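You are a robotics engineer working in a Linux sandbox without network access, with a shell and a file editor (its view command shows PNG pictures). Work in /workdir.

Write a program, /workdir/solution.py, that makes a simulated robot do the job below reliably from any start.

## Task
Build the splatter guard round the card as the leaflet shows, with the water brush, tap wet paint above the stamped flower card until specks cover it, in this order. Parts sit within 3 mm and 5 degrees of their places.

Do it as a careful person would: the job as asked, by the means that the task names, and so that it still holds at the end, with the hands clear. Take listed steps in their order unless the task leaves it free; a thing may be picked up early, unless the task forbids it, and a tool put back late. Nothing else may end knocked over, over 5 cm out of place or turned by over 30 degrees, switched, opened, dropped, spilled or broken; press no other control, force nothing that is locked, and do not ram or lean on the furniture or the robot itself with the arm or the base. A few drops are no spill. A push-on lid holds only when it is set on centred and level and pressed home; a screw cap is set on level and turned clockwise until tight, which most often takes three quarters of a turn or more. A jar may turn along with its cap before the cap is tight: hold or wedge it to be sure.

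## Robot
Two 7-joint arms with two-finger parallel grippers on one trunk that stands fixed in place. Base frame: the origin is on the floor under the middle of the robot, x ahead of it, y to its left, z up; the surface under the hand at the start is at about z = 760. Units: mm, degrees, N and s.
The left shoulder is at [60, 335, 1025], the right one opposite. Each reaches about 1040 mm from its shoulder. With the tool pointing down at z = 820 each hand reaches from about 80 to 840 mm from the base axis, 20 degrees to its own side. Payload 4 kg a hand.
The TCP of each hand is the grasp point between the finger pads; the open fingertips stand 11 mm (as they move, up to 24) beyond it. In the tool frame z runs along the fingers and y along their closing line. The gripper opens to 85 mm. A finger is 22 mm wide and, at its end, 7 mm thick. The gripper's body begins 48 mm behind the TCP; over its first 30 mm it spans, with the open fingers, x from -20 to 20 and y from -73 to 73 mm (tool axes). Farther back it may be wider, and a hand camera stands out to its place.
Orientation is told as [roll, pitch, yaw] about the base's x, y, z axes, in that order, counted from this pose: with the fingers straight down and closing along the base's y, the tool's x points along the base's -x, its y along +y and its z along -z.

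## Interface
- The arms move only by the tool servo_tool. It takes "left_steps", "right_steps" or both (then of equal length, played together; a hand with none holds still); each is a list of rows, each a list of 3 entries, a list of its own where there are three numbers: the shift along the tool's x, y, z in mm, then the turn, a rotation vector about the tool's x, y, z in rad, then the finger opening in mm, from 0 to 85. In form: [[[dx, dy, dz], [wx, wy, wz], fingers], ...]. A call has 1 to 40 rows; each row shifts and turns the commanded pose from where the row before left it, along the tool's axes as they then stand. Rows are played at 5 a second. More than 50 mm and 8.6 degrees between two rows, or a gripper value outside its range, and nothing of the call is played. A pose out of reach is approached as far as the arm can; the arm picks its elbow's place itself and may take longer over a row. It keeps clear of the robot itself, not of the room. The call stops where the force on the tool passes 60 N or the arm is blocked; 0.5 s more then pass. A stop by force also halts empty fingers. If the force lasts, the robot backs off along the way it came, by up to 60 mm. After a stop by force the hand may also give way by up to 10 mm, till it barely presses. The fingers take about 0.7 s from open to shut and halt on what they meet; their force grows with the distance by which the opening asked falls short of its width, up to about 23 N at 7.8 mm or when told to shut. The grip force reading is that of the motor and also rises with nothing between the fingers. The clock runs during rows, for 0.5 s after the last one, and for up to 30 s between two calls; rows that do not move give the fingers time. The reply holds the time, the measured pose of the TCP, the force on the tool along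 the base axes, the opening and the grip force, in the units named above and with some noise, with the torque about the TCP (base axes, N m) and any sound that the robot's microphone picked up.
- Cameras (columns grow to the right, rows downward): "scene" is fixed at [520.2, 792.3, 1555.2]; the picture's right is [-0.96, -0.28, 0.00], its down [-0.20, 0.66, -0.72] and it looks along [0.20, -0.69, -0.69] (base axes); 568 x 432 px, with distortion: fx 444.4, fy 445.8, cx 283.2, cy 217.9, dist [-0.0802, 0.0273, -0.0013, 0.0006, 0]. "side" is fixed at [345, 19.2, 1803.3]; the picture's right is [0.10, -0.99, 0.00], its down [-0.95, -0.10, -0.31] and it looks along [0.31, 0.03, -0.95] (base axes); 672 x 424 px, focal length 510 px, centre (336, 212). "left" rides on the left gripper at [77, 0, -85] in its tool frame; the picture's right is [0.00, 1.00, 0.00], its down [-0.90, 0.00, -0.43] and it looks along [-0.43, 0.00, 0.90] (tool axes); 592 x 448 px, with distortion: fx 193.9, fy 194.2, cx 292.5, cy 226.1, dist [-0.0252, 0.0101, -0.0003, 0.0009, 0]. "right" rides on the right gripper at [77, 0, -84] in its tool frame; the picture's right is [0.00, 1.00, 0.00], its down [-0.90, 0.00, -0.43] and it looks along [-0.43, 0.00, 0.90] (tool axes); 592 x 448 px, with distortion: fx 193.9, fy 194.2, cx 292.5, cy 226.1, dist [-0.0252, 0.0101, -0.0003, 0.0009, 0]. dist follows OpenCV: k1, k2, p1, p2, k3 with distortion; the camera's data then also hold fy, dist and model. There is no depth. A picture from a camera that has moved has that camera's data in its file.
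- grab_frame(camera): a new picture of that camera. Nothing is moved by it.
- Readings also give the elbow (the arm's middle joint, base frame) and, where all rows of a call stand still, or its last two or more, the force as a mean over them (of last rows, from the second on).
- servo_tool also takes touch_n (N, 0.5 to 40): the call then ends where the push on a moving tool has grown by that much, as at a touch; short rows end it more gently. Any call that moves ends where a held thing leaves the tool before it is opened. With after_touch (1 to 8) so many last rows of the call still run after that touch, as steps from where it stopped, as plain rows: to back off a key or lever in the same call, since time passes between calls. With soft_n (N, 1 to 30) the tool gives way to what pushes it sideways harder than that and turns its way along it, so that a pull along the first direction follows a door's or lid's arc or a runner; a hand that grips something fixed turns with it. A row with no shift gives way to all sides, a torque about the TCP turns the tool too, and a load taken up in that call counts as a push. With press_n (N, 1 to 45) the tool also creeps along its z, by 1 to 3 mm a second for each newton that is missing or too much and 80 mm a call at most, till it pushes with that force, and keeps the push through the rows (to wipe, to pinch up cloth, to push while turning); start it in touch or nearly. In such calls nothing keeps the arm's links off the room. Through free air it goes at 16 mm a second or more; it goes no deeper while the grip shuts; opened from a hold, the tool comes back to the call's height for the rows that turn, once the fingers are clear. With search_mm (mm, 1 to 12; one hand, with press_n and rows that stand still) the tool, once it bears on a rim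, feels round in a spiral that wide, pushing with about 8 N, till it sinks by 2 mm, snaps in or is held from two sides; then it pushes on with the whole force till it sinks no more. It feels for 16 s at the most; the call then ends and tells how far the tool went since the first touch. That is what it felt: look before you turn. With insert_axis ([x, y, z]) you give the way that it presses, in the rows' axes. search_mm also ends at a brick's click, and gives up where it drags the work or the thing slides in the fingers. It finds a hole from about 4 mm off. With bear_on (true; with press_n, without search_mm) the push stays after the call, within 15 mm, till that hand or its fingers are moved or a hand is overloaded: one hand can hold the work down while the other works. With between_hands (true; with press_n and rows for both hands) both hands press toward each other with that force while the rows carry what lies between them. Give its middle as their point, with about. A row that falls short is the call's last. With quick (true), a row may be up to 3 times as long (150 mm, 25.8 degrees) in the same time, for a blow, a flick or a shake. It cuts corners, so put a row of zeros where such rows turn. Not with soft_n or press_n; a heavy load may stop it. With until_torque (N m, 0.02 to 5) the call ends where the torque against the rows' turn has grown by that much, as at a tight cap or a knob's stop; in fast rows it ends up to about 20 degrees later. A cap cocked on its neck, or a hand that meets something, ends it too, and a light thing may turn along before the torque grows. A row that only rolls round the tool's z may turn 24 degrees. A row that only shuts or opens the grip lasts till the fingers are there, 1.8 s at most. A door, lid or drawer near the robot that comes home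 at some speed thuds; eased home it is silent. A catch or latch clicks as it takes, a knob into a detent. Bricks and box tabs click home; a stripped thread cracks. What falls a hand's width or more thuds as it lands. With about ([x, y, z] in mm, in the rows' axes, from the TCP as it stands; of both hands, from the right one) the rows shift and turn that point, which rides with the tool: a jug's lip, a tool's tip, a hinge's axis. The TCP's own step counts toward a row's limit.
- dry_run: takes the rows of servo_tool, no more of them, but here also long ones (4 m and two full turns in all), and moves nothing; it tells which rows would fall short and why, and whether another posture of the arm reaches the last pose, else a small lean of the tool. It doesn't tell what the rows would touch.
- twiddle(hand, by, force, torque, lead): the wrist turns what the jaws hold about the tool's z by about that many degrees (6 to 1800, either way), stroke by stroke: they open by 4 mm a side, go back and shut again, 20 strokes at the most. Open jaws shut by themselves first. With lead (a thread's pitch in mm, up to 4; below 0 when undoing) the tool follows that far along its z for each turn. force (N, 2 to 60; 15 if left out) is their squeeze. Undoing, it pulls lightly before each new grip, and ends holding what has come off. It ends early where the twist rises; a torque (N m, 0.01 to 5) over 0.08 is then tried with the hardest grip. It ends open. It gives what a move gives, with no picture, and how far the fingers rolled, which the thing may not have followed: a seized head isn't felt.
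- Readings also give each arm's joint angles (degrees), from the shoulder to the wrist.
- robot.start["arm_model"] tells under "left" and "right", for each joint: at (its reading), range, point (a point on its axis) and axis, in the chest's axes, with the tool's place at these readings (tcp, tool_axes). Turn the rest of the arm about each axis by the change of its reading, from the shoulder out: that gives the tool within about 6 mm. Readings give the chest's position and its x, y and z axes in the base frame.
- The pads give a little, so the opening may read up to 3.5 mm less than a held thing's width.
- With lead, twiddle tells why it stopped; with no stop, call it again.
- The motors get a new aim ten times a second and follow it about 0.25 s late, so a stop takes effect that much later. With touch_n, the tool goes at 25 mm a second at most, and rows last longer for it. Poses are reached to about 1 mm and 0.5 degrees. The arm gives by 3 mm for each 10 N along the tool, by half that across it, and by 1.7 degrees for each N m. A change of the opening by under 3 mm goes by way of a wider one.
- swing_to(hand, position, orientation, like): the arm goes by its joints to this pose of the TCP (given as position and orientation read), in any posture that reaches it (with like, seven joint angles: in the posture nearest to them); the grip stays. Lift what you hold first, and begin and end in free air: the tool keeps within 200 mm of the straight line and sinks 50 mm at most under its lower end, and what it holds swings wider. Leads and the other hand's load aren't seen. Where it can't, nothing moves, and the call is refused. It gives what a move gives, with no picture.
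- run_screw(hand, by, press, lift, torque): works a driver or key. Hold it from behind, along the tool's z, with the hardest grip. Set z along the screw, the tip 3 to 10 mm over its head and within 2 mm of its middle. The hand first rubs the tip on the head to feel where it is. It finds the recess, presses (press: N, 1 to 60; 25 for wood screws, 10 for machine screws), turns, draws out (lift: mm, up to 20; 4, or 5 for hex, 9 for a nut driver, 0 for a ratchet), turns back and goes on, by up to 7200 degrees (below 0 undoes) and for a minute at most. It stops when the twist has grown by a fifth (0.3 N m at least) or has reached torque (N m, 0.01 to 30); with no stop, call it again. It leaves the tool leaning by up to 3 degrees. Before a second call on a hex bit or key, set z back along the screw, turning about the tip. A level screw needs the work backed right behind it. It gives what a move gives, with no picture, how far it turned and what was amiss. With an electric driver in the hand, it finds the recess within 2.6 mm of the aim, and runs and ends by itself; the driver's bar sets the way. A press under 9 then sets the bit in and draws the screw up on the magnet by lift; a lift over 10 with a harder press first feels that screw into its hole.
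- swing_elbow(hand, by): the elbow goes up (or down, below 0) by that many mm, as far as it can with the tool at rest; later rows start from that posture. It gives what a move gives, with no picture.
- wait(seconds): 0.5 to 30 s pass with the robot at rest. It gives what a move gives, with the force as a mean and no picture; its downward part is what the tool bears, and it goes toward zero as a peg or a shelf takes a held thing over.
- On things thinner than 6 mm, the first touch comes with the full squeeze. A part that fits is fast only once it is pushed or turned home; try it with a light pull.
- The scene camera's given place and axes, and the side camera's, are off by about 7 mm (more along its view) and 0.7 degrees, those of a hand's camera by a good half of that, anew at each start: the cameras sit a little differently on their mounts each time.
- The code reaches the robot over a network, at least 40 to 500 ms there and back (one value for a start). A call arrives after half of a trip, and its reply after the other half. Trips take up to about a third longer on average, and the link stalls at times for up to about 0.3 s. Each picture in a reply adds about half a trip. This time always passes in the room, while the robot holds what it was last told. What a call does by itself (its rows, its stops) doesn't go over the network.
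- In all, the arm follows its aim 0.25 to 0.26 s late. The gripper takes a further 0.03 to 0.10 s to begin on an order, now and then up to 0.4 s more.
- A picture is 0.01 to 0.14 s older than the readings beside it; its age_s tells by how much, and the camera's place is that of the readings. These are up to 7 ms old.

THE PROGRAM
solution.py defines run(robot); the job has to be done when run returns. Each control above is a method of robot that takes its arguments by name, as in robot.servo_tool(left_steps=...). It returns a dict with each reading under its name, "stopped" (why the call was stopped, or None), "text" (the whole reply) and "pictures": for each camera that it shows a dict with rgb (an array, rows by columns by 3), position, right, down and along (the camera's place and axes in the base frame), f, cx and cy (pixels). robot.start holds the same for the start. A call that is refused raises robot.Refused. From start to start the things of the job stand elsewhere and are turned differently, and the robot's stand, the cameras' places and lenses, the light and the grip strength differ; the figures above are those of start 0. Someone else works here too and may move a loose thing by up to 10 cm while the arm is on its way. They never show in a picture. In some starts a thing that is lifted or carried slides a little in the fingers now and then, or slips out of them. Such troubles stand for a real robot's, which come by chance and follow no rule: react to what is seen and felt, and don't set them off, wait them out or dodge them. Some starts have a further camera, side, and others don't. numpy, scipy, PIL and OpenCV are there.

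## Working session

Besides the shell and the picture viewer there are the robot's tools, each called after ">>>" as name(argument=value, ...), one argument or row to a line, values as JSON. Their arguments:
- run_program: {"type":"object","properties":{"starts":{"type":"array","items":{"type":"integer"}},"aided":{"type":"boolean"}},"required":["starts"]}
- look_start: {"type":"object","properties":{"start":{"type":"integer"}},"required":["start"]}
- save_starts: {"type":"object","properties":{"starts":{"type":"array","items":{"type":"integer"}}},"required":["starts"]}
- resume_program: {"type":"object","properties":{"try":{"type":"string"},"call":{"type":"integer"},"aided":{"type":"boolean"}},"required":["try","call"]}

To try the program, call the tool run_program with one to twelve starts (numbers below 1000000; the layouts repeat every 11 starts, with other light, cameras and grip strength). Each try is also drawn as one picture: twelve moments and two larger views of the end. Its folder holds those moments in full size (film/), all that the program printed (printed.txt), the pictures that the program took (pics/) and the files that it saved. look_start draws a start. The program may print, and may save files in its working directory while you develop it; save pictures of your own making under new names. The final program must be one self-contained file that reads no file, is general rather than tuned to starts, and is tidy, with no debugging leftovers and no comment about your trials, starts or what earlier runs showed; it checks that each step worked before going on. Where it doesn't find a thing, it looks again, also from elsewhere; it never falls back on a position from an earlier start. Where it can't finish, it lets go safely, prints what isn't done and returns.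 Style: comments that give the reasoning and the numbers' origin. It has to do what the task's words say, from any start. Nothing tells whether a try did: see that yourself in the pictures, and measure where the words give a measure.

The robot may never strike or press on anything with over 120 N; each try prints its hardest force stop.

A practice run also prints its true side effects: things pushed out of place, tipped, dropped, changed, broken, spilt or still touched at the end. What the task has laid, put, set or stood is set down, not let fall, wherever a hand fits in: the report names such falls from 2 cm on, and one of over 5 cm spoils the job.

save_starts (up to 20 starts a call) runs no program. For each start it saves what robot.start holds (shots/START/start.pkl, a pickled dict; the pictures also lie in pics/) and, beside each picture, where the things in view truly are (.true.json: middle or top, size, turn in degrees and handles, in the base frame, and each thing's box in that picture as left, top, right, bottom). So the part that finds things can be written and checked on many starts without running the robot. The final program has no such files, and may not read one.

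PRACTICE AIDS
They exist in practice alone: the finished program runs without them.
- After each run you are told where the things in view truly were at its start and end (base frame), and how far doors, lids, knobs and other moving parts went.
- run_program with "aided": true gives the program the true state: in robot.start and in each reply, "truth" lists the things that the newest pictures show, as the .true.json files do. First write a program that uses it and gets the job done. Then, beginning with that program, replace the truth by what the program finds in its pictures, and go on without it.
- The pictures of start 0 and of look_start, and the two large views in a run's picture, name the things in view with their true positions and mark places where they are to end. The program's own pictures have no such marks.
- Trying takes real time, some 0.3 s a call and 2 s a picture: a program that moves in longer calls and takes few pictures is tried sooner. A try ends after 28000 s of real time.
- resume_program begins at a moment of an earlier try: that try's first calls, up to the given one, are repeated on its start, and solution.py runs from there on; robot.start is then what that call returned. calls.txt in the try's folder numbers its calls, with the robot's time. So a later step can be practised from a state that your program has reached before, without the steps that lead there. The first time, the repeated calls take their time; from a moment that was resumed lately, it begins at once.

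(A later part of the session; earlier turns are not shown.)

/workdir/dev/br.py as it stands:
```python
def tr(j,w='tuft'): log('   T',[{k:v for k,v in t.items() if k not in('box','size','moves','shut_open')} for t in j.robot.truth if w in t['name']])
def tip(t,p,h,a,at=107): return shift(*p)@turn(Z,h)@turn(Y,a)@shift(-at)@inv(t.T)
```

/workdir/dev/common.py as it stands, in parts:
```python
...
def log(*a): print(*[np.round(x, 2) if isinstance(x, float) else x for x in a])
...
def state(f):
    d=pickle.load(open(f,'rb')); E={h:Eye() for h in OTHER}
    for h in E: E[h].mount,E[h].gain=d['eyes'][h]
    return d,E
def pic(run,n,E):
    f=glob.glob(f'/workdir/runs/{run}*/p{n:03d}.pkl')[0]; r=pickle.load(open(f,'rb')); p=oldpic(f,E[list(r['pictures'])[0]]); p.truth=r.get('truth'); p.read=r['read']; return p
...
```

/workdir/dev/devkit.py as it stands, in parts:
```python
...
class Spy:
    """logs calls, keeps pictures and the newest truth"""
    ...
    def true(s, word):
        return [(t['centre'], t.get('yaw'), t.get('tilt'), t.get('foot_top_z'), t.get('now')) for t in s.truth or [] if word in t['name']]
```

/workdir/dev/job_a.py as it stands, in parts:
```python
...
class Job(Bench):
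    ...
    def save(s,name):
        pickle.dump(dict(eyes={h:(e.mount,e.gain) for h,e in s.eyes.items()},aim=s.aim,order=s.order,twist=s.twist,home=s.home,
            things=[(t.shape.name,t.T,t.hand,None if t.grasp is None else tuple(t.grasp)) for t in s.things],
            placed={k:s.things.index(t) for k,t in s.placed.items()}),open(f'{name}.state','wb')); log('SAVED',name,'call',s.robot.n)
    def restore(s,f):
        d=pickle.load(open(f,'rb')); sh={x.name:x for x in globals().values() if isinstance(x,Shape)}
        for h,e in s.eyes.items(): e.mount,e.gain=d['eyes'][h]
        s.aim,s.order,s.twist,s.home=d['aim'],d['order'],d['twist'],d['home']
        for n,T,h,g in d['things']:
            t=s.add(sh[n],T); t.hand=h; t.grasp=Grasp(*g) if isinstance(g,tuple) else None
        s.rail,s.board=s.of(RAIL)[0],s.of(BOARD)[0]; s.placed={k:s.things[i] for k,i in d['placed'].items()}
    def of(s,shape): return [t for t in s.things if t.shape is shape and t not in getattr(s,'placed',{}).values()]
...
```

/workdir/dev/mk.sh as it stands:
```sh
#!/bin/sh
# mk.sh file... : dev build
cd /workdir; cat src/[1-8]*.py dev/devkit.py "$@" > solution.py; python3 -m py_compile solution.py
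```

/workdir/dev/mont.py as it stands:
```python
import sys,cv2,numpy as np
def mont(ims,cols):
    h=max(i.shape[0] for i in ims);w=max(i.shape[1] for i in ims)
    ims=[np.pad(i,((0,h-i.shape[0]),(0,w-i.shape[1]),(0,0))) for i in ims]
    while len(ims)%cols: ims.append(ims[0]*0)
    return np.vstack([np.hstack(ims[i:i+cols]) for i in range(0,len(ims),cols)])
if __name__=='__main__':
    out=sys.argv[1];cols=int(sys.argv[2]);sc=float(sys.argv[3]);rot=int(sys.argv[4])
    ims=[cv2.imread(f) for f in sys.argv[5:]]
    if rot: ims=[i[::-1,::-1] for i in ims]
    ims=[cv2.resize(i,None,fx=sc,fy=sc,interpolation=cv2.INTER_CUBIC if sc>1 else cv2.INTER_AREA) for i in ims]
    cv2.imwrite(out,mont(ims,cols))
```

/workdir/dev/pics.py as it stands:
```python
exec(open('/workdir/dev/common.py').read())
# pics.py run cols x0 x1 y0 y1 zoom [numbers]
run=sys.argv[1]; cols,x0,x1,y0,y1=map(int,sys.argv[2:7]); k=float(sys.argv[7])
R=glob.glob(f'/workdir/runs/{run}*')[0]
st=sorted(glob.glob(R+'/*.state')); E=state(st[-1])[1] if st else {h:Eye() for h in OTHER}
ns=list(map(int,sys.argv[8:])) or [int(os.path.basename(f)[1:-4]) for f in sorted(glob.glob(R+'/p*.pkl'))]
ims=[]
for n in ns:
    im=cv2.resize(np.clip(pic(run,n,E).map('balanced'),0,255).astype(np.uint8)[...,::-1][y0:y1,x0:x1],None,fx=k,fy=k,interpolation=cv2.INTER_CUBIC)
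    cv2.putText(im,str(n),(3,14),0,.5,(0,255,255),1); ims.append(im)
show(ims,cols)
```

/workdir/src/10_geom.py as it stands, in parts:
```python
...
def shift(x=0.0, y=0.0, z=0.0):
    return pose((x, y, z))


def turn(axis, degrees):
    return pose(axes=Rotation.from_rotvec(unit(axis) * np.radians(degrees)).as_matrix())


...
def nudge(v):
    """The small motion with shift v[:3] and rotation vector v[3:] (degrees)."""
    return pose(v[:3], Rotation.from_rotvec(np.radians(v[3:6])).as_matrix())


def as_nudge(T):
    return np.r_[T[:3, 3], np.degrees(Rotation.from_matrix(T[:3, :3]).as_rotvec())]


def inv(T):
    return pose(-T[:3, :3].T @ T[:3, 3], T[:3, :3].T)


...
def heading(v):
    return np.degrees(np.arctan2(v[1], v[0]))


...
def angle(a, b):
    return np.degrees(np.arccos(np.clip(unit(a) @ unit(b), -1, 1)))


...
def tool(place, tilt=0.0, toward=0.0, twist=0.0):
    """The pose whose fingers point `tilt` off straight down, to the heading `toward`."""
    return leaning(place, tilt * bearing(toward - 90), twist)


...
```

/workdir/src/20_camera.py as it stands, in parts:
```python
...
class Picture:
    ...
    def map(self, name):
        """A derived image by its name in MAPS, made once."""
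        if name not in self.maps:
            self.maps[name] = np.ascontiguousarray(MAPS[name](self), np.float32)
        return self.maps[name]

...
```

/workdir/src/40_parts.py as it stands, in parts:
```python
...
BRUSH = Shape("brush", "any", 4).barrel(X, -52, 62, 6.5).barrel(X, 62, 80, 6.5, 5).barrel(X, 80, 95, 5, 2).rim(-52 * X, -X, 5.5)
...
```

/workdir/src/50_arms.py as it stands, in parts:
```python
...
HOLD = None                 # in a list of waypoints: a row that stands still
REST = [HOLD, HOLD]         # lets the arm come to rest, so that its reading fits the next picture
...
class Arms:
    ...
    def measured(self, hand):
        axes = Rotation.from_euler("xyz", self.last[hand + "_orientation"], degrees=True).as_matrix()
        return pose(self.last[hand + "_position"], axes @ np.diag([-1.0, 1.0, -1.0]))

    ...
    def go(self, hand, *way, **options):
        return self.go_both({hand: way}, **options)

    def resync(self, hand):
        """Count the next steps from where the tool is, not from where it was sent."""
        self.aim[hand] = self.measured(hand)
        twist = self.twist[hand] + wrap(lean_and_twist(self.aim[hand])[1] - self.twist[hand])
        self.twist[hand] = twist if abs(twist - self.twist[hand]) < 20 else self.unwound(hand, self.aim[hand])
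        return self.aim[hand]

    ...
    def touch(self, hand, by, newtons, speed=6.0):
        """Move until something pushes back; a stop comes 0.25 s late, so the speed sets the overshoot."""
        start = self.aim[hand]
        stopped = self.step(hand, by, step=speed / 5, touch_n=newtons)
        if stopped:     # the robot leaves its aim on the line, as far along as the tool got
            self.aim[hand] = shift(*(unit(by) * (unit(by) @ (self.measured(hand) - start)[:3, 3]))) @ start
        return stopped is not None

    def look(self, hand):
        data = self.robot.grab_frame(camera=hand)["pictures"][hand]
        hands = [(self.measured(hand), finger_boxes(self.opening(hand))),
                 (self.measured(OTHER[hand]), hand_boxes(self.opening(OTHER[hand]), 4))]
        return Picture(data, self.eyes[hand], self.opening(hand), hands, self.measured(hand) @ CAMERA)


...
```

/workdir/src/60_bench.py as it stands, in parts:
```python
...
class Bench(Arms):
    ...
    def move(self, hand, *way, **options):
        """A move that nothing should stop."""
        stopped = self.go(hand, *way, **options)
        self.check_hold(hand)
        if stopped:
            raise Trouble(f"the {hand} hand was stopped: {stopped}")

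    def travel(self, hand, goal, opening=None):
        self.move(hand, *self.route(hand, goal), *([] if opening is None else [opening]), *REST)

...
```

View /workdir/view/a.png

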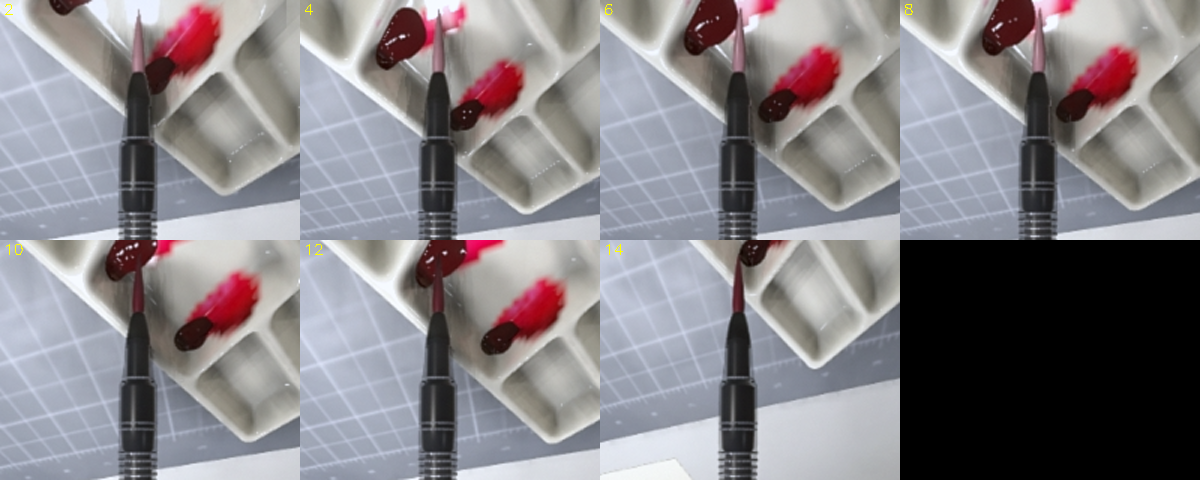

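```bash
cd /workdir; cat > dev/tuft.py <<'E'
exec(open('/workdir/dev/common.py').read())
d,E=state('/workdir/runs/022_start0/c.state')
for a in sys.argv[1:]:
    run,ns=a.split(':')
    for n in ns.split(','):
        p=pic(run,int(n),E); b=p.map('balanced')[30:44,289:295].reshape(-1,3); print(run,n,np.median(b,0),np.log(np.median(b,0)/np.median(b[:,0])))
E
python3 dev/tuft.py 022:6,8,10,12 023:3,16 024:2,4,6,8,10,12,14
cat > dev/main_a.py <<'E'
def run(robot):
    j=Job(Spy(robot)); j.restore('/workdir/runs/024_start0/b.state'); j.resync('left')
    t=j.of(BRUSH)[0]; rod=np.array([695,278,822.7])
    def at(up,y=0): return tip(t,rod+[0,y,11.5+up],0,0,45)
    j.travel('left',at(25)); j.look('left'); tr(j,'brush')
    j.go('left',HOLD); j.save('a')
    j.move('left',at(4),*REST); log(j.touch('left',(0,0,-8),1.5,4)); j.look('left'); tr(j,'brush')
    for k,(up,step) in enumerate(((20,10),(20,22),(40,45))):
        j.move('left',at(up),*REST)
        j.move('left',at(-1.5),HOLD,at(25),*REST,step=step); log(j.last['text'].split('chest axes')[1][60:]); j.look('left'); tr(j,'brush'); tr(j,'rod')
    j.go('left',HOLD); j.save('b')
E
dev/mk.sh dev/job_a.py dev/br.py dev/main_a.py
```

```text
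022 6 [80.38 35.43 41.49] [ 0.   -0.82 -0.66]
022 8 [76.51 31.5  36.76] [ 0.   -0.89 -0.73]
022 10 [134.62  94.98 103.46] [ 0.   -0.35 -0.26]
022 12 [150.6  109.75 117.64] [ 0.   -0.32 -0.25]
023 3 [147.21 109.75 119.74] [ 0.   -0.29 -0.21]
023 16 [158.83 117.13 128.14] [ 0.   -0.3  -0.21]
024 2 [156.89 123.04 132.86] [ 0.   -0.24 -0.17]
024 4 [154.47 115.16 125.51] [ 0.   -0.29 -0.21]
024 6 [153.99 118.11 128.14] [ 0.   -0.27 -0.18]
024 8 [156.41 121.56 130.76] [ 0.   -0.25 -0.18]
024 10 [75.54 34.45 40.44] [ 0.   -0.79 -0.62]
024 12 [75.54 35.43 39.39] [ 0.   -0.76 -0.65]
024 14 [82.32 31.5  39.39] [ 0.   -0.96 -0.74]
```

>>> resume_program(
  try="024_start0",
  call=222,
  aided=true,
)

```text
start 0: the program ran to its end; ended at 385 s after 16 calls; force stops 0; side effects: none; picture: runs/025_start0/film.png
truly, at the start (base frame, mm): grooved post middle [617.0, -103.0, 812.0], turned -90.0 degrees; long guard panel middle [691.0, 15.0, 805.0], turned 0.0 degrees; grooved post middle [618.0, -248.0, 801.0], turned -38.0 degrees; long guard panel middle [691.0, -23.0, 805.0], turned 0.0 degrees; short guard panel middle [687.0, -61.0, 798.0], turned 0.0 degrees; wooden guard brace middle [687.0, -150.0, 774.0], turned 0.0 degrees; wooden tapping rod middle [687.0, -186.0, 786.0], turned -90.0 degrees; water brush middle [710.0, 116.0, 770.0], turned 90.0 degrees; stamped flower card middle [743.0, 278.0, 763.0], its own corners [[635.0, 322.0, 763.0], [636.0, 233.0, 763.0], [852.0, 235.0, 763.0], [851.0, 323.0, 763.0]], 100% lying open; water brush head middle [640.0, 116.0, 770.0], turned 90.0 degrees; small project board middle [687.0, -85.0, 773.0], turned -90.0 degrees; cutting mat middle [801.0, 350.0, 761.0], turned -90.0 degrees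; sponge middle [845.0, -325.0, 776.0]
truly, at the end (base frame, mm): grooved post middle [876.0, 359.0, 808.0], turned 0.0 degrees; long guard panel middle [763.0, 359.0, 799.0], turned 0.0 degrees; grooved post middle [877.0, 198.0, 808.0], turned 0.0 degrees; long guard panel middle [765.0, 197.0, 799.0], turned 1.0 degrees; short guard panel middle [876.0, 278.0, 806.0], turned -90.0 degrees; wooden guard brace middle [876.0, 278.0, 842.0], turned -90.0 degrees; wooden tapping rod middle [695.0, 278.0, 823.0], turned -179.0 degrees; water brush middle [650.0, 280.0, 860.0], turned -90.0 degrees; stamped flower card middle [743.0, 278.0, 763.0], its own corners [[635.0, 321.0, 763.0], [636.0, 233.0, 763.0], [852.0, 235.0, 763.0], [851.0, 323.0, 763.0]], 100% lying open; water brush head middle [720.0, 280.0, 863.0], turned -90.0 degrees; water brush tuft middle [751.0, 280.0, 864.0], turned to 0.0 degrees (shut 0.0, open 65.0); cutting mat middle [801.0, 350.0, 761.0], turned -90.0 degrees; green guard rail middle [876.0, 279.0, 770.0], turned -90.0 degrees; porcelain palette middle [720.0, 535.0, 771.0], turned -55.0 degrees; splatter guard leaflet middle [984.0, 360.0, 902.0], turned -90.0 degrees; small project board middle [687.0, -84.0, 773.0], turned -90.0 degrees
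truly, parts that move: water brush tuft turns from 0 (shut) to 65 (open) degrees: -0.1 at the start, -0.8 to 0.2 on the way, 0 at the end
```

```bash
cd /workdir; cut -c1-400 runs/025_start0/log.txt | grep -v pic; python3 dev/pics.py 025 3 100 500 0 330 1.2
```

```text
#1 t369.8  L19 [636.6, 280.4, 879.6] F[0.2, -1.0, 0.4] w12.9 q[31, 54, 58, 73, -45, 76, 25]   
   T [{'name': 'water brush', 'centre': [652.0, 280.0, 861.0], 'yaw': -90.0, 'tilt': 90, 'foot_top_z': [854.0, 869.0]}, {'name': 'water brush head', 'centre': [722.0, 280.0, 862.0], 'yaw': -90.0, 'tilt': 90, 'foot_top_z': [855.0, 869.0]}, {'name': 'water brush tuft', 'centre': [753.0, 280.0, 862.0], 'axis': [0.0, 0.1, -0.99], 'pivot': [747.0, 280.0, 862.0], 'now': -0.0}]
#3 t370.8  L1 [636.6, 280.5, 879.7] F[-0.5, -0.4, -0.8] w12.9   
SAVED a call 3
#4 t372.0  L3 [635.1, 279.0, 857.2] F[-1.2, 0.7, -0.4] w12.9   
#5 t374.3  L11 [633.4, 278.9, 852.1] F[-0.6, 0.0, 0.0] w12.9 {'touch_n': 1.5} {'stopped': 'stopped in row 9 (left hand): the force on the tool changed by as much as w'} 
True
   T [{'name': 'water brush', 'centre': [649.0, 279.0, 834.0], 'yaw': -90.0, 'tilt': 90, 'foot_top_z': [826.0, 841.0]}, {'name': 'water brush head', 'centre': [718.0, 279.0, 834.0], 'yaw': -90.0, 'tilt': 90, 'foot_top_z': [827.0, 841.0]}, {'name': 'water brush tuft', 'centre': [750.0, 279.0, 834.0], 'axis': [0.0, 0.1, -0.99], 'pivot': [744.0, 279.0, 834.0], 'now': 0.0}]
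#7 t375.6  L3 [632.4, 279.1, 872.5] F[0.9, -0.2, -0.4] w12.9   
#8 t378.1  L9 [634.4, 276.6, 878.5] F[-0.5, -0.2, -0.4] w13.3 q[32, 53, 56, 73, -44, 75, 24]   

   T [{'name': 'water brush', 'centre': [650.0, 276.0, 860.0], 'yaw': -90.0, 'tilt': 89, 'foot_top_z': [852.0, 868.0]}, {'name': 'water brush head', 'centre': [719.0, 276.0, 861.0], 'yaw': -90.0, 'tilt': 89, 'foot_top_z': [854.0, 869.0]}, {'name': 'water brush tuft', 'centre': [751.0, 276.0, 862.0], 'axis': [0.01, 0.1, -0.99], 'pivot': [745.0, 276.0, 862.0], 'now': 0.0}]
   T [{'name': 'wooden tapping rod', 'centre': [695.0, 278.0, 823.0], 'yaw': -179.0, 'tilt': 90, 'foot_top_z': [810.0, 836.0]}]
#10 t379.4  L3 [634.0, 277.9, 873.2] F[-0.9, 0.5, -0.4] w13.3   
#11 t381.2  L6 [635.1, 277.9, 877.4] F[-0.3, -0.2, -0.1] w13.3   

   T [{'name': 'water brush', 'centre': [650.0, 278.0, 860.0], 'yaw': -90.0, 'tilt': 88, 'foot_top_z': [851.0, 869.0]}, {'name': 'water brush head', 'centre': [720.0, 278.0, 862.0], 'yaw': -90.0, 'tilt': 88, 'foot_top_z': [854.0, 870.0]}, {'name': 'water brush tuft', 'centre': [751.0, 278.0, 863.0], 'axis': [0.03, 0.11, -0.99], 'pivot': [745.0, 278.0, 863.0], 'now': 0.0}]
   T [{'name': 'wooden tapping rod', 'centre': [695.0, 278.0, 823.0], 'yaw': -179.0, 'tilt': 90, 'foot_top_z': [810.0, 836.0]}]
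#13 t382.5  L3 [634.2, 278.6, 891.9] F[-1.0, 0.0, 0.1] w13.3   
#14 t384.1  L5 [635.0, 279.9, 878.3] F[0.5, 0.5, -0.8] w13.3   

   T [{'name': 'water brush', 'centre': [650.0, 280.0, 860.0], 'yaw': -90.0, 'tilt': 88, 'foot_top_z': [851.0, 870.0]}, {'name': 'water brush head', 'centre': [720.0, 280.0, 863.0], 'yaw': -90.0, 'tilt': 88, 'foot_top_z': [855.0, 871.0]}, {'name': 'water brush tuft', 'centre': [751.0, 280.0, 864.0], 'axis': [0.03, 0.1, -0.99], 'pivot': [745.0, 280.0, 864.0], 'now': 0.0}]
   T [{'name': 'wooden tapping rod', 'centre': [695.0, 278.0, 823.0], 'yaw': -179.0, 'tilt': 90, 'foot_top_z': [810.0, 836.0]}]
#16 t385.1  L1 [635.0, 279.9, 878.2] F[0.0, -0.6, -0.2] w13.3   
SAVED b call 16
```

View /workdir/view/a.png

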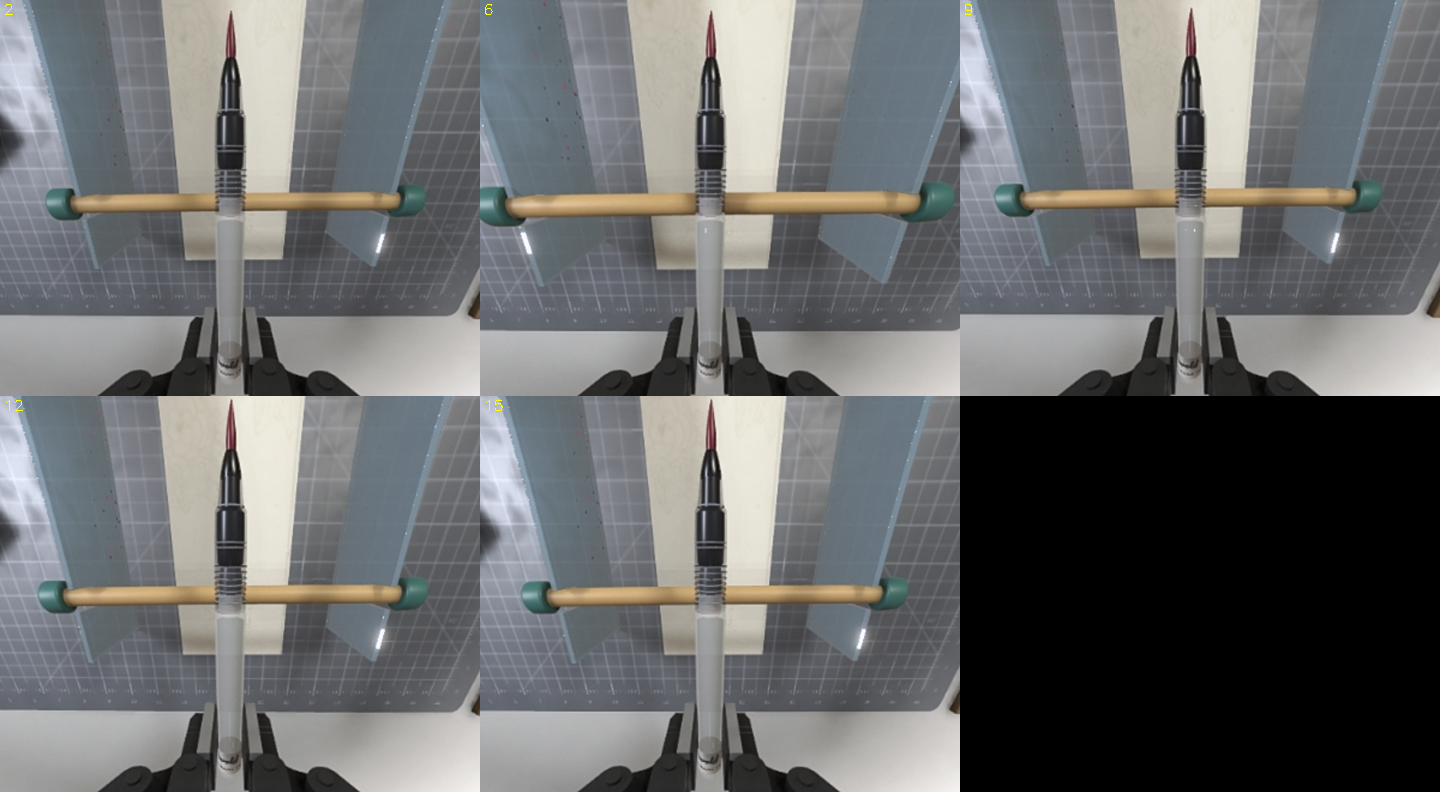

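```bash
cd /workdir; cat > dev/main_a.py <<'E'
def run(robot):
    j=Job(Spy(robot)); j.restore('/workdir/runs/025_start0/b.state'); j.resync('left')
    t=j.of(BRUSH)[0]; rod=np.array([695,278,822.7])
    def at(up,y=0): return tip(t,rod+[0,y,11.5+up],0,0,45)
    def see():
        p=j.look('left'); b,f=[np.array([x for x in j.robot.truth if x['name']==n][0]['centre']) for n in ('water brush','water brush tuft')]
        B=shift(*b)@turn(Z,heading(f-b))@turn(Y,angle(f-b,Z)-90); U=inv(j.measured('left'))@B
        v=as_nudge(inv(t.T)@U); t.T=t.T@nudge(v*[1,0,1,0,1,0]); log('slid',v); tr(j,'rod')
    see()
    for over in (5,10):
        j.move('left',at(44-over),*REST)
        j.move('left',at(-over),HOLD,at(25),*REST); see()
    j.move('left',at(70),*REST)
    j.move('left',at(-15),at(-15),at(40),*REST,step=100,quick=True); see()
    j.move('left',at(120),*REST); see()
    j.move('left',0,0,*REST); see()
    j.move('left',10,10,*REST)
    for k in range(3): j.last=j.robot.wait(seconds=20); j.look('left')
    j.go('left',HOLD); j.save('b')
E
dev/mk.sh dev/job_a.py dev/br.py dev/main_a.py
```

```text
(no output)
```

>>> resume_program(
  try="025_start0",
  call=238,
  aided=true,
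)

```text
start 0: the program crashed; ended at 394 s after 9 calls; force stops 0; side effects: none; picture: runs/026_start0/film.png
truly, at the start (base frame, mm): grooved post middle [617.0, -103.0, 812.0], turned -90.0 degrees; long guard panel middle [691.0, 15.0, 805.0], turned 0.0 degrees; grooved post middle [618.0, -248.0, 801.0], turned -38.0 degrees; long guard panel middle [691.0, -23.0, 805.0], turned 0.0 degrees; short guard panel middle [687.0, -61.0, 798.0], turned 0.0 degrees; wooden guard brace middle [687.0, -150.0, 774.0], turned 0.0 degrees; wooden tapping rod middle [687.0, -186.0, 786.0], turned -90.0 degrees; water brush middle [710.0, 116.0, 770.0], turned 90.0 degrees; stamped flower card middle [743.0, 278.0, 763.0], its own corners [[635.0, 322.0, 763.0], [636.0, 233.0, 763.0], [852.0, 235.0, 763.0], [851.0, 323.0, 763.0]], 100% lying open; water brush head middle [640.0, 116.0, 770.0], turned 90.0 degrees; small project board middle [687.0, -85.0, 773.0], turned -90.0 degrees; cutting mat middle [801.0, 350.0, 761.0], turned -90.0 degrees; sponge middle [845.0, -325.0, 776.0]
truly, at the end (base frame, mm): grooved post middle [876.0, 359.0, 808.0], turned 0.0 degrees; long guard panel middle [763.0, 359.0, 799.0], turned 0.0 degrees; grooved post middle [877.0, 198.0, 808.0], turned 0.0 degrees; long guard panel middle [765.0, 197.0, 799.0], turned 1.0 degrees; short guard panel middle [876.0, 278.0, 806.0], turned -90.0 degrees; wooden guard brace middle [876.0, 278.0, 842.0], turned -90.0 degrees; wooden tapping rod middle [695.0, 278.0, 823.0], turned -179.0 degrees; water brush middle [648.0, 278.0, 879.0], turned -88.0 degrees; stamped flower card middle [743.0, 278.0, 763.0], its own corners [[635.0, 321.0, 763.0], [636.0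, 233.0, 763.0], [852.0, 235.0, 763.0], [851.0, 323.0, 763.0]], 100% lying open; water brush head middle [714.0, 279.0, 903.0], turned -88.0 degrees; water brush tuft middle [744.0, 279.0, 913.0], turned to -0.1 degrees (shut 0.0, open 65.0); cutting mat middle [801.0, 350.0, 761.0], turned -90.0 degrees; green guard rail middle [876.0, 279.0, 770.0], turned -90.0 degrees; porcelain palette middle [720.0, 535.0, 771.0], turned -55.0 degrees; splatter guard leaflet middle [984.0, 360.0, 902.0], turned -90.0 degrees; small project board middle [687.0, -84.0, 773.0], turned -90.0 degrees
truly, parts that move: water brush tuft turns from 0 (shut) to 65 (open) degrees: -0.1 at the start, -0.1 to 0.1 on the way, -0.1 at the end
frozen runpy>", line 203, in _run_module_as_main
  File "<frozen runpy>", line 88, in _run_code
  File "solution.py", line 1242, in run
    j.move('left',at(-15),at(-15),at(40),*REST,step=100,quick=True); see()
    ~~~~~~^^^^^^^^^^^^^^^^^^^^^^^^^^^^^^^^^^^^^^^^^^^^^^^^^^^^^^^^^
  File "solution.py", line 965, in move
    stopped = self.go(hand, *way, **options)
  File "solution.py", line 745, in go
    return self.go_both({hand: way}, **options)
           ~~~~~~~~~~~~^^^^^^^^^^^^^^^^^^^^^^^^
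  File "solution.py", line 731, in go_both
    self.last = self.robot.servo_tool(**{h + "_steps": rows[first:first + 40] for h, rows in plans.items()}, **options)
                ~~~~~~~~~~~~~~~~~~~~~^^^^^^^^^^^^^^^^^^^^^^^^^^^^^^^^^^^^^^^^^^^^^^^^^^^^^^^^^^^^^^^^^^^^^^^^^^^^^^^^^^
  File "solution.py", line 1119, in call
    log(f"#{s.n} t{r['t']}", name if name != 'servo_tool' else '', *[f"{h[0].upper()}{len(kw.get(h+'_steps',[]))} {r[h+'_position']} F{r[h+'_force']} w{r[h+'_gripper_width']}" + (f" q{np.round(r[h+'_joint angles']).astype(int).tolist()}" if len(kw.get(h+'_steps',[]))>7 and 'touch_n' not in kw else '') for h in hs], {k: (np.round(v,2).tolist()) for k, v in kw.items() if 'steps' not in k and k!='hand'} or '', extra or '', f'cpu{cpu:.1f}' if cpu > 1 else '')
                                                                                                                                                                                                                                                                                                                                  ~~~~~~~~^^^^^
    return _wrapfunc(a, 'round', decimals=decimals, out=out)
    return _wrapit(obj, method, *args, **kwds)
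    result = getattr(arr, method)(*args, **kwds)
numpy._core._exceptions._UFuncOutputCastingError: Cannot cast ufunc 'multiply' output from dtype('float64') to dtype('bool') with casting rule 'same_kind'
```

```bash
cd /workdir; cut -c1-400 runs/026_start0/log.txt | grep -v pic; python3 dev/pics.py 026 4 130 470 0 300 1.1
```

```text
slid [-0.06  0.09  0.68  0.2  -2.07  0.1 ]
   T [{'name': 'wooden tapping rod', 'centre': [695.0, 278.0, 823.0], 'yaw': -179.0, 'tilt': 90, 'foot_top_z': [810.0, 836.0]}]
#2 t386.4  L3 [636.0, 279.0, 893.3] F[0.3, -0.2, 0.6] w13.2   
#3 t388.0  L5 [635.6, 277.2, 880.9] F[0.5, -0.2, 0.2] w13.2   
slid [ 0.14 -0.27  1.89  0.1  -2.87  0.16]
   T [{'name': 'wooden tapping rod', 'centre': [695.0, 278.0, 823.0], 'yaw': -179.0, 'tilt': 90, 'foot_top_z': [810.0, 836.0]}]
#5 t389.4  L3 [637.2, 276.6, 886.0] F[-0.2, -1.0, -1.1] w13.2   
#6 t391.0  L5 [638.0, 275.6, 879.9] F[0.6, -0.6, -0.5] w13.2   
slid [-0.55  0.4   2.68 -0.14 -9.06 -0.46]
   T [{'name': 'wooden tapping rod', 'centre': [696.0, 278.0, 823.0], 'yaw': -179.0, 'tilt': 90, 'foot_top_z': [810.0, 836.0]}]
#8 t392.5  L4 [639.1, 277.6, 920.2] F[-0.5, -0.2, -0.4] w13.2   
```

View /workdir/view/a.png

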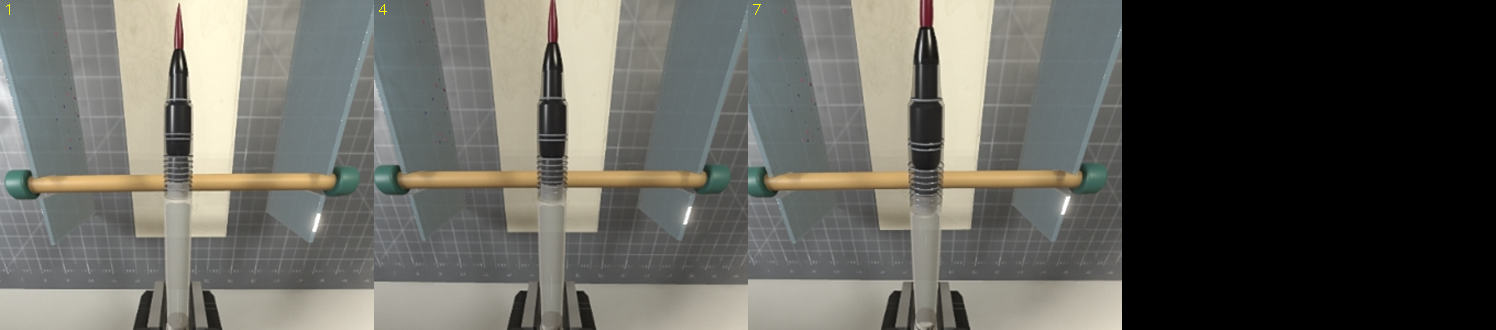

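```bash
cd /workdir; sed -i 's/(np.round(v,2).tolist()) for k, v in kw/(np.round(np.array(v,float),2).tolist()) for k, v in kw/' dev/devkit.py
cat > dev/main_a.py <<'E'
def run(robot):
    j=Job(Spy(robot)); j.restore('/workdir/runs/025_start0/b.state'); j.resync('left')
    t=j.of(BRUSH)[0]; rod=np.array([695,278,822.7])
    def at(up,y=0): return tip(t,rod+[0,y,11.5+up],0,0,45)
    j.move('left',at(120),*REST); j.look('left')
    j.move('left',at(20),HOLD,at(160),HOLD,at(20),HOLD,at(120),*REST,step=148,quick=True); j.look('left')
    j.move('left',0,0,*REST); j.look('left')
    j.move('left',at(20),HOLD,at(160),HOLD,at(20),HOLD,at(120),*REST,step=148,quick=True); j.look('left')
    j.move('left',at(38),*REST); j.move('left',at(-7),HOLD,at(120),*REST); j.look('left'); tr(j,'brush')
    j.move('left',10,10,*REST)
    for k in range(3): j.last=j.robot.wait(seconds=20); j.look('left')
    j.go('left',HOLD); j.save('b')
E
dev/mk.sh dev/job_a.py dev/br.py dev/main_a.py
```

```text
(no output)
```

View /workdir/runs/026_start0/film.png

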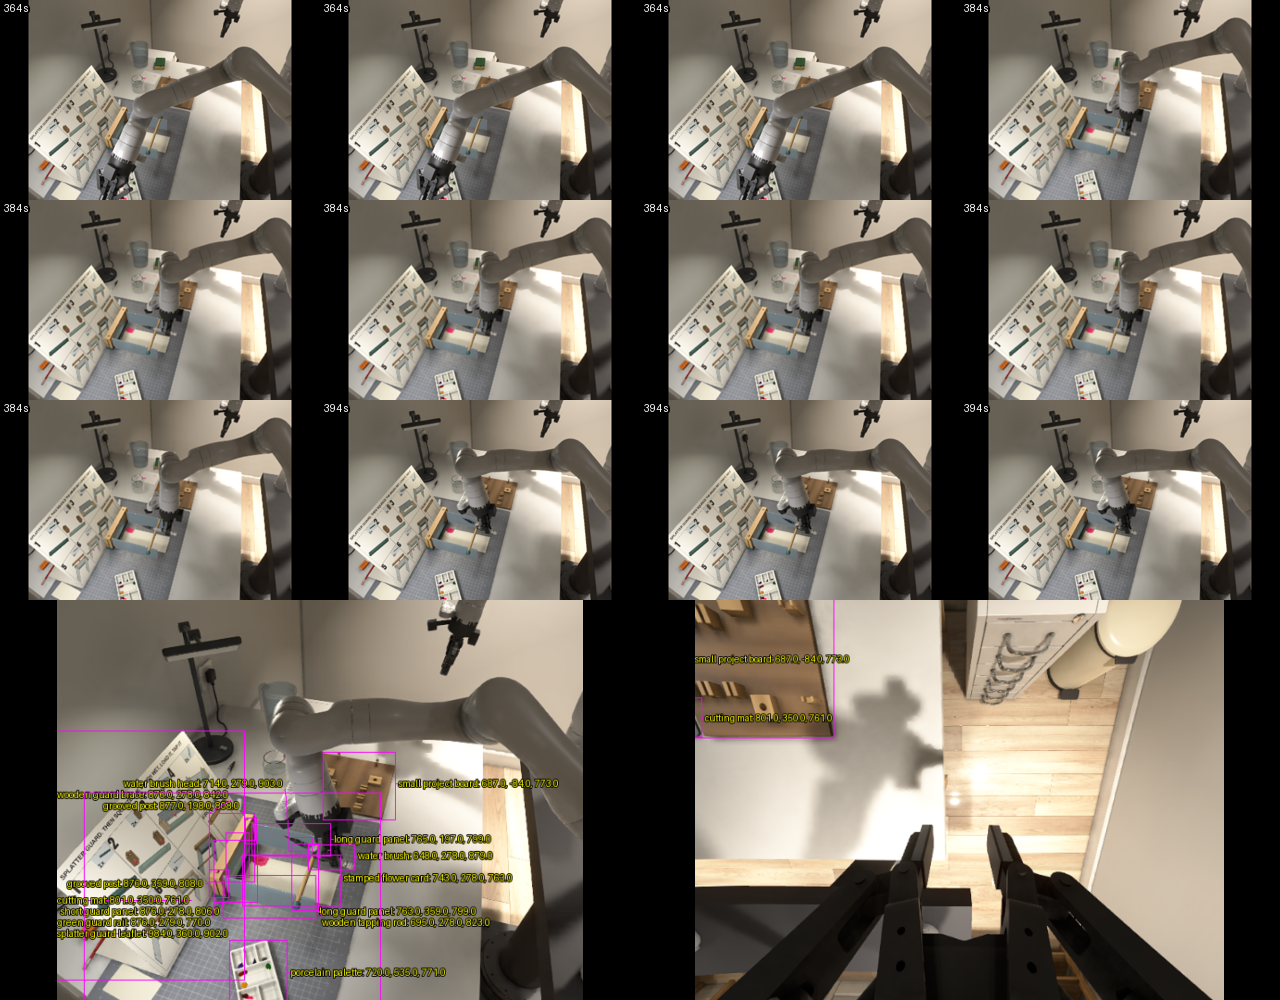

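>>> resume_program(
  try="025_start0",
  call=238,
  aided=true,
)

```text
start 0: the program ran to its end; ended at 463 s after 19 calls; force stops 0; side effects: none; picture: runs/027_start0/film.png
truly, at the start (base frame, mm): grooved post middle [617.0, -103.0, 812.0], turned -90.0 degrees; long guard panel middle [691.0, 15.0, 805.0], turned 0.0 degrees; grooved post middle [618.0, -248.0, 801.0], turned -38.0 degrees; long guard panel middle [691.0, -23.0, 805.0], turned 0.0 degrees; short guard panel middle [687.0, -61.0, 798.0], turned 0.0 degrees; wooden guard brace middle [687.0, -150.0, 774.0], turned 0.0 degrees; wooden tapping rod middle [687.0, -186.0, 786.0], turned -90.0 degrees; water brush middle [710.0, 116.0, 770.0], turned 90.0 degrees; stamped flower card middle [743.0, 278.0, 763.0], its own corners [[635.0, 322.0, 763.0], [636.0, 233.0, 763.0], [852.0, 235.0, 763.0], [851.0, 323.0, 763.0]], 100% lying open; water brush head middle [640.0, 116.0, 770.0], turned 90.0 degrees; small project board middle [687.0, -85.0, 773.0], turned -90.0 degrees; cutting mat middle [801.0, 350.0, 761.0], turned -90.0 degrees; sponge middle [845.0, -325.0, 776.0]
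truly, at the end (base frame, mm): grooved post middle [876.0, 359.0, 808.0], turned 0.0 degrees; long guard panel middle [764.0, 359.0, 799.0], turned 0.0 degrees; grooved post middle [877.0, 198.0, 808.0], turned 0.0 degrees; long guard panel middle [765.0, 197.0, 799.0], turned 1.0 degrees; short guard panel middle [876.0, 278.0, 806.0], turned -90.0 degrees; wooden guard brace middle [876.0, 278.0, 842.0], turned -90.0 degrees; wooden tapping rod middle [696.0, 278.0, 823.0], turned -180.0 degrees; water brush middle [652.0, 276.0, 952.0], turned -89.0 degrees; stamped flower card middle [743.0, 278.0, 763.0], its own corners [[635.0, 321.0, 763.0], [636.0, 233.0, 763.0], [852.0, 235.0, 763.0], [851.0, 323.0, 763.0]], 100% lying open; water brush head middle [721.0, 276.0, 958.0], turned -89.0 degrees; water brush tuft middle [753.0, 276.0, 961.0], turned to 0.0 degrees (shut 0.0, open 65.0); cutting mat middle [801.0, 350.0, 761.0], turned -90.0 degrees; green guard rail middle [876.0, 279.0, 770.0], turned -90.0 degrees; porcelain palette middle [720.0, 535.0, 771.0], turned -55.0 degrees; splatter guard leaflet middle [984.0, 360.0, 902.0], turned -90.0 degrees; small project board middle [687.0, -84.0, 773.0], turned -90.0 degrees
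truly, parts that move: water brush tuft turns from 0 (shut) to 65 (open) degrees: 0 at the start, 0 to 0 on the way, 0 at the end
```

```bash
cd /workdir; cut -c1-400 runs/027_start0/log.txt | grep -v pic; python3 dev/pics.py 027 4 190 400 0 240 1.7
```

```text
#1 t386.7  L5 [635.3, 277.6, 973.7] F[0.2, -1.0, 0.4] w13.2   
#3 t389.6  L9 [632.3, 279.8, 981.7] F[0.5, -0.2, 0.2] w13.2 q[31, 48, 60, 63, -40, 89, 20] {'quick': 1.0}  
#5 t391.4  L4 [632.3, 279.7, 981.7] F[0.3, -0.2, -0.4] w12.7   
#7 t394.4  L9 [637.8, 275.9, 979.9] F[1.3, -0.2, -0.6] w12.7 q[30, 49, 60, 62, -40, 89, 19] {'quick': 1.0}  
#9 t395.9  L4 [636.3, 276.9, 891.3] F[-0.1, -0.9, -1.7] w12.7   
#10 t398.1  L8 [636.6, 276.3, 969.1] F[0.3, -0.9, -0.7] w13.2 q[30, 49, 59, 63, -40, 88, 20]   
   T [{'name': 'water brush', 'centre': [652.0, 276.0, 952.0], 'yaw': -90.0, 'tilt': 85, 'foot_top_z': [940.0, 964.0]}, {'name': 'water brush head', 'centre': [721.0, 276.0, 958.0], 'yaw': -90.0, 'tilt': 85, 'foot_top_z': [949.0, 968.0]}, {'name': 'water brush tuft', 'centre': [753.0, 276.0, 961.0], 'axis': [0.08, 0.11, -0.99], 'pivot': [746.0, 276.0, 961.0], 'now': 0.0}]
#12 t399.7  L4 [636.7, 276.5, 969.1] F[-0.1, 0.5, -1.0] w13.2   
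#13 t420.3 wait L0 [636.7, 276.5, 969.1] F[0.0, 0.4, -0.7] w13.2 {'seconds': 20.0}  
#15 t441.0 wait L0 [636.7, 276.5, 969.1] F[-0.2, -0.1, 0.1] w13.2 {'seconds': 20.0}  
#17 t461.8 wait L0 [636.7, 276.5, 969.1] F[0.7, -0.3, -1.2] w13.2 {'seconds': 20.0}  
#19 t462.7  L1 [636.7, 276.5, 969.1] F[0.0, 0.6, -0.3] w13.2   
SAVED b call 19
```

View /workdir/view/a.png

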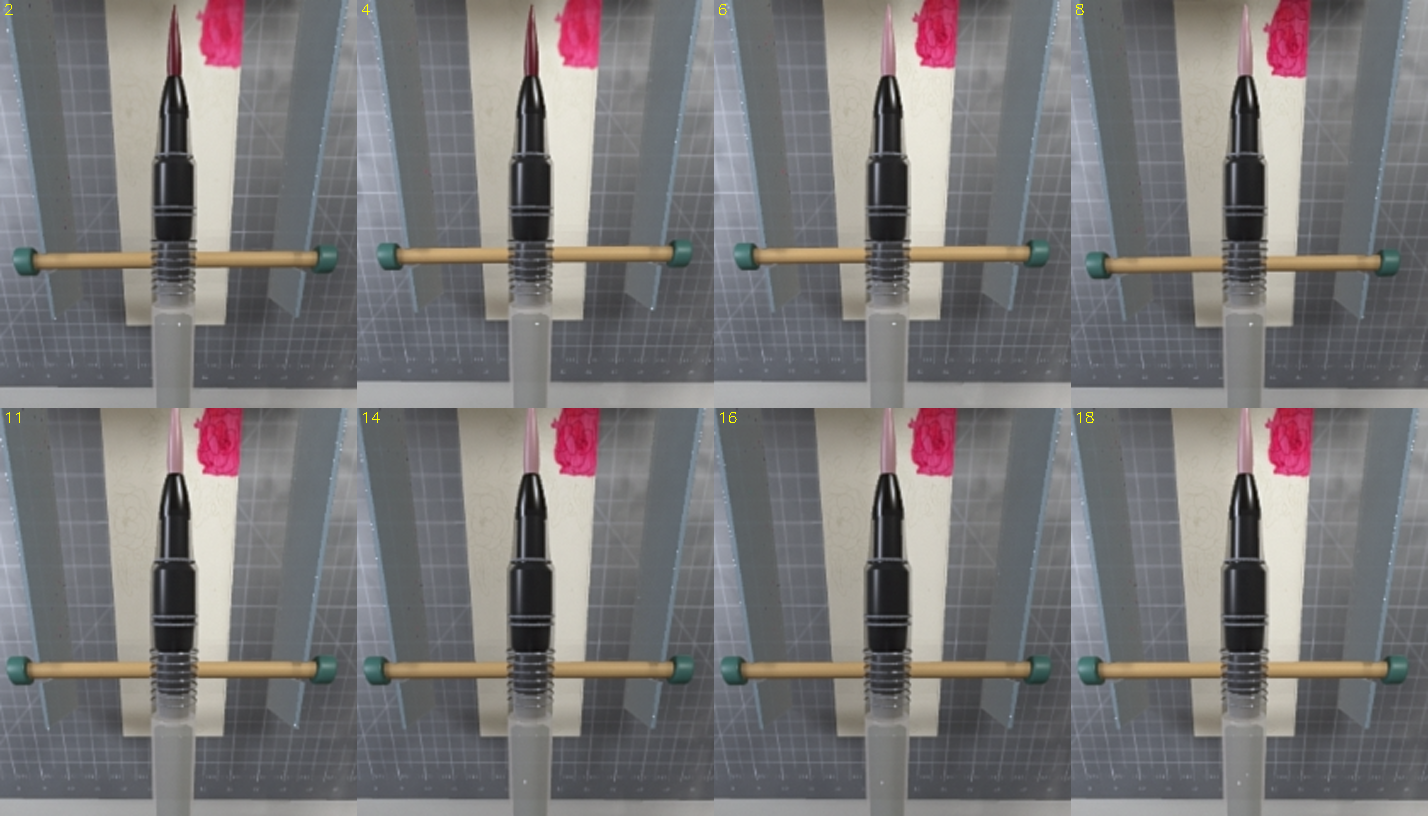

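```bash
cd /workdir; cat >> dev/br.py <<'E'
def see(j,t):
    p=j.look('left'); b,f=[np.array([x for x in j.robot.truth if x['name']==n][0]['centre']) for n in ('water brush','water brush tuft')]
    B=shift(*b)@turn(Z,heading(f-b))@turn(Y,angle(f-b,Z)-90); U=inv(j.measured('left'))@B
    v=as_nudge(inv(t.T)@U); t.T=t.T@nudge(v*[1,0,1,0,1,0]); log('slid',v,j.robot.true('rod')); return p
E
cat > dev/main_a.py <<'E'
def run(robot):
    j=Job(Spy(robot)); j.restore('/workdir/runs/025_start0/b.state'); j.resync('left')
    t=j.of(BRUSH)[0]; rod=np.array([695,278,822.7])
    def at(up,x=45,a=0): return tip(t,rod+[0,0,11.5/np.cos(np.radians(a))+up],0,a,x)
    view=tool((680,240,930),0,0,0)
    see(j,t)
    for x,a,up,over in ((15,0,60,6),(70,0,130,12),(45,15,130,15)):
        j.move('left',at(up,x,a),*REST)
        j.move('left',at(-over,x,a),HOLD,at(60,x,a),*REST,step=149,quick=True); log(j.last['text'].split('chest axes')[1][55:])
        j.move('left',view,*REST); see(j,t); tr(j,'card')
    j.go('left',HOLD); j.save('b')
E
dev/mk.sh dev/job_a.py dev/br.py dev/main_a.py
```

```text
(no output)
```

>>> resume_program(
  try="025_start0",
  call=238,
  aided=true,
)

```text
start 0: the program ran to its end; ended at 401 s after 14 calls; force stops 0; side effects: none; picture: runs/028_start0/film.png
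truly, at the start (base frame, mm): grooved post middle [617.0, -103.0, 812.0], turned -90.0 degrees; long guard panel middle [691.0, 15.0, 805.0], turned 0.0 degrees; grooved post middle [618.0, -248.0, 801.0], turned -38.0 degrees; long guard panel middle [691.0, -23.0, 805.0], turned 0.0 degrees; short guard panel middle [687.0, -61.0, 798.0], turned 0.0 degrees; wooden guard brace middle [687.0, -150.0, 774.0], turned 0.0 degrees; wooden tapping rod middle [687.0, -186.0, 786.0], turned -90.0 degrees; water brush middle [710.0, 116.0, 770.0], turned 90.0 degrees; stamped flower card middle [743.0, 278.0, 763.0], its own corners [[635.0, 322.0, 763.0], [636.0, 233.0, 763.0], [852.0, 235.0, 763.0], [851.0, 323.0, 763.0]], 100% lying open; water brush head middle [640.0, 116.0, 770.0], turned 90.0 degrees; small project board middle [687.0, -85.0, 773.0], turned -90.0 degrees; cutting mat middle [801.0, 350.0, 761.0], turned -90.0 degrees; sponge middle [845.0, -325.0, 776.0]
truly, at the end (base frame, mm): grooved post middle [876.0, 359.0, 808.0], turned 0.0 degrees; long guard panel middle [763.0, 359.0, 799.0], turned 0.0 degrees; grooved post middle [877.0, 198.0, 808.0], turned 0.0 degrees; long guard panel middle [765.0, 197.0, 799.0], turned 1.0 degrees; short guard panel middle [876.0, 278.0, 806.0], turned -90.0 degrees; wooden guard brace middle [876.0, 278.0, 842.0], turned -90.0 degrees; wooden tapping rod middle [695.0, 278.0, 823.0], turned -179.0 degrees; water brush middle [692.0, 238.0, 919.0], turned -88.0 degrees; stamped flower card middle [743.0, 278.0, 763.0], its own corners [[635.0, 321.0, 763.0], [636.0, 233.0, 763.0], [852.0, 235.0, 763.0], [851.0, 323.0, 763.0]], 100% lying open; water brush head middle [759.0, 238.0, 939.0], turned -88.0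 degrees; water brush tuft middle [789.0, 238.0, 948.0], turned to 0.0 degrees (shut 0.0, open 65.0); cutting mat middle [801.0, 350.0, 761.0], turned -90.0 degrees; green guard rail middle [876.0, 279.0, 770.0], turned -90.0 degrees; splatter guard leaflet middle [984.0, 360.0, 902.0], turned -90.0 degrees; porcelain palette middle [720.0, 535.0, 771.0], turned -55.0 degrees; brush cover middle [956.0, 94.0, 771.0], turned 20.0 degrees
truly, parts that move: water brush tuft turns from 0 (shut) to 65 (open) degrees: 0 at the start, 0 to 0.1 on the way, 0 at the end
```

```bash
cd /workdir; cut -c1-400 runs/028_start0/log.txt | grep -v pic; python3 dev/pics.py 028 4 150 360 0 300 1.7
```

```text
slid [-0.06  0.09  0.68  0.2  -2.07  0.1 ] [([695.0, 278.0, 823.0], -179.0, 90, [810.0, 836.0], None)]
#2 t386.6  L4 [667.5, 277.1, 913.5] F[0.2, -1.0, 0.4] w13.2   
#3 t388.2  L5 [665.5, 278.5, 918.9] F[0.0, -0.5, -0.6] w13.2 {'quick': 1.0}  

#4 t389.4  L3 [681.3, 237.7, 932.2] F[-0.6, 0.3, 0.1] w13.2   
slid [-0.13  0.3   2.08  0.   -6.   -0.  ] [([695.0, 278.0, 823.0], -179.0, 90, [810.0, 836.0], None)]
   T [{'name': 'stamped flower card', 'centre': [743.0, 278.0, 763.0], 'corners': [[852.0, 235.0, 763.0], [851.0, 323.0, 763.0], [635.0, 321.0, 763.0], [636.0, 233.0, 763.0]], 'top_z': 763.0, 'own_corners': [[635.0, 321.0, 763.0], [636.0, 233.0, 763.0], [852.0, 235.0, 763.0], [851.0, 323.0, 763.0]], 'lies_open': 1.0}]
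#6 t391.2  L5 [613.3, 275.9, 985.5] F[-0.1, -0.5, 0.0] w13.2   
#7 t392.9  L5 [613.5, 278.7, 909.3] F[0.5, -0.1, -1.1] w13.2 {'quick': 1.0}  

#8 t394.4  L4 [682.8, 241.3, 926.4] F[-0.5, 0.4, -0.1] w13.2   
slid [-0.08  0.65  2.86 -0.12 -8.78 -0.08] [([695.0, 278.0, 823.0], -179.0, 90, [810.0, 836.0], None)]
   T [{'name': 'stamped flower card', 'centre': [743.0, 278.0, 763.0], 'corners': [[852.0, 235.0, 763.0], [851.0, 323.0, 763.0], [635.0, 321.0, 763.0], [636.0, 233.0, 763.0]], 'top_z': 763.0, 'own_corners': [[635.0, 321.0, 763.0], [636.0, 233.0, 763.0], [852.0, 235.0, 763.0], [851.0, 323.0, 763.0]], 'lies_open': 1.0}]
#10 t396.1  L6 [663.1, 259.1, 959.7] F[-0.6, 0.2, 0.1] w13.2  {'left hand out of reach, approached as far as the arm can': 'row 3 (row 3: joint 6 at its end (1 is at the shoulder); short by 21.0 mm and 8.0 degrees)'} 
#11 t398.3  L7 [661.3, 262.5, 943.8] F[-0.6, 0.9, -0.4] w13.2 {'quick': 1.0} {'left hand out of reach, approached as far as the arm can': 'row 1 (row 1: joint 6 at its end (1 is at the shoulder); short by 22.0 mm and 3.0 degrees)'} 

#12 t400.1  L5 [677.9, 238.4, 931.7] F[0.0, 0.3, 0.1] w13.2   
slid [ 0.02 -0.42  0.65 -0.1   0.3   0.03] [([695.0, 278.0, 823.0], -179.0, 90, [810.0, 836.0], None)]
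   T [{'name': 'stamped flower card', 'centre': [743.0, 278.0, 763.0], 'corners': [[852.0, 235.0, 763.0], [851.0, 323.0, 763.0], [635.0, 321.0, 763.0], [636.0, 233.0, 763.0]], 'top_z': 763.0, 'own_corners': [[635.0, 321.0, 763.0], [636.0, 233.0, 763.0], [852.0, 235.0, 763.0], [851.0, 323.0, 763.0]], 'lies_open': 1.0}]
#14 t401.1  L1 [677.9, 238.4, 931.7] F[-0.2, 0.0, 0.4] w13.2   
SAVED b call 14
```

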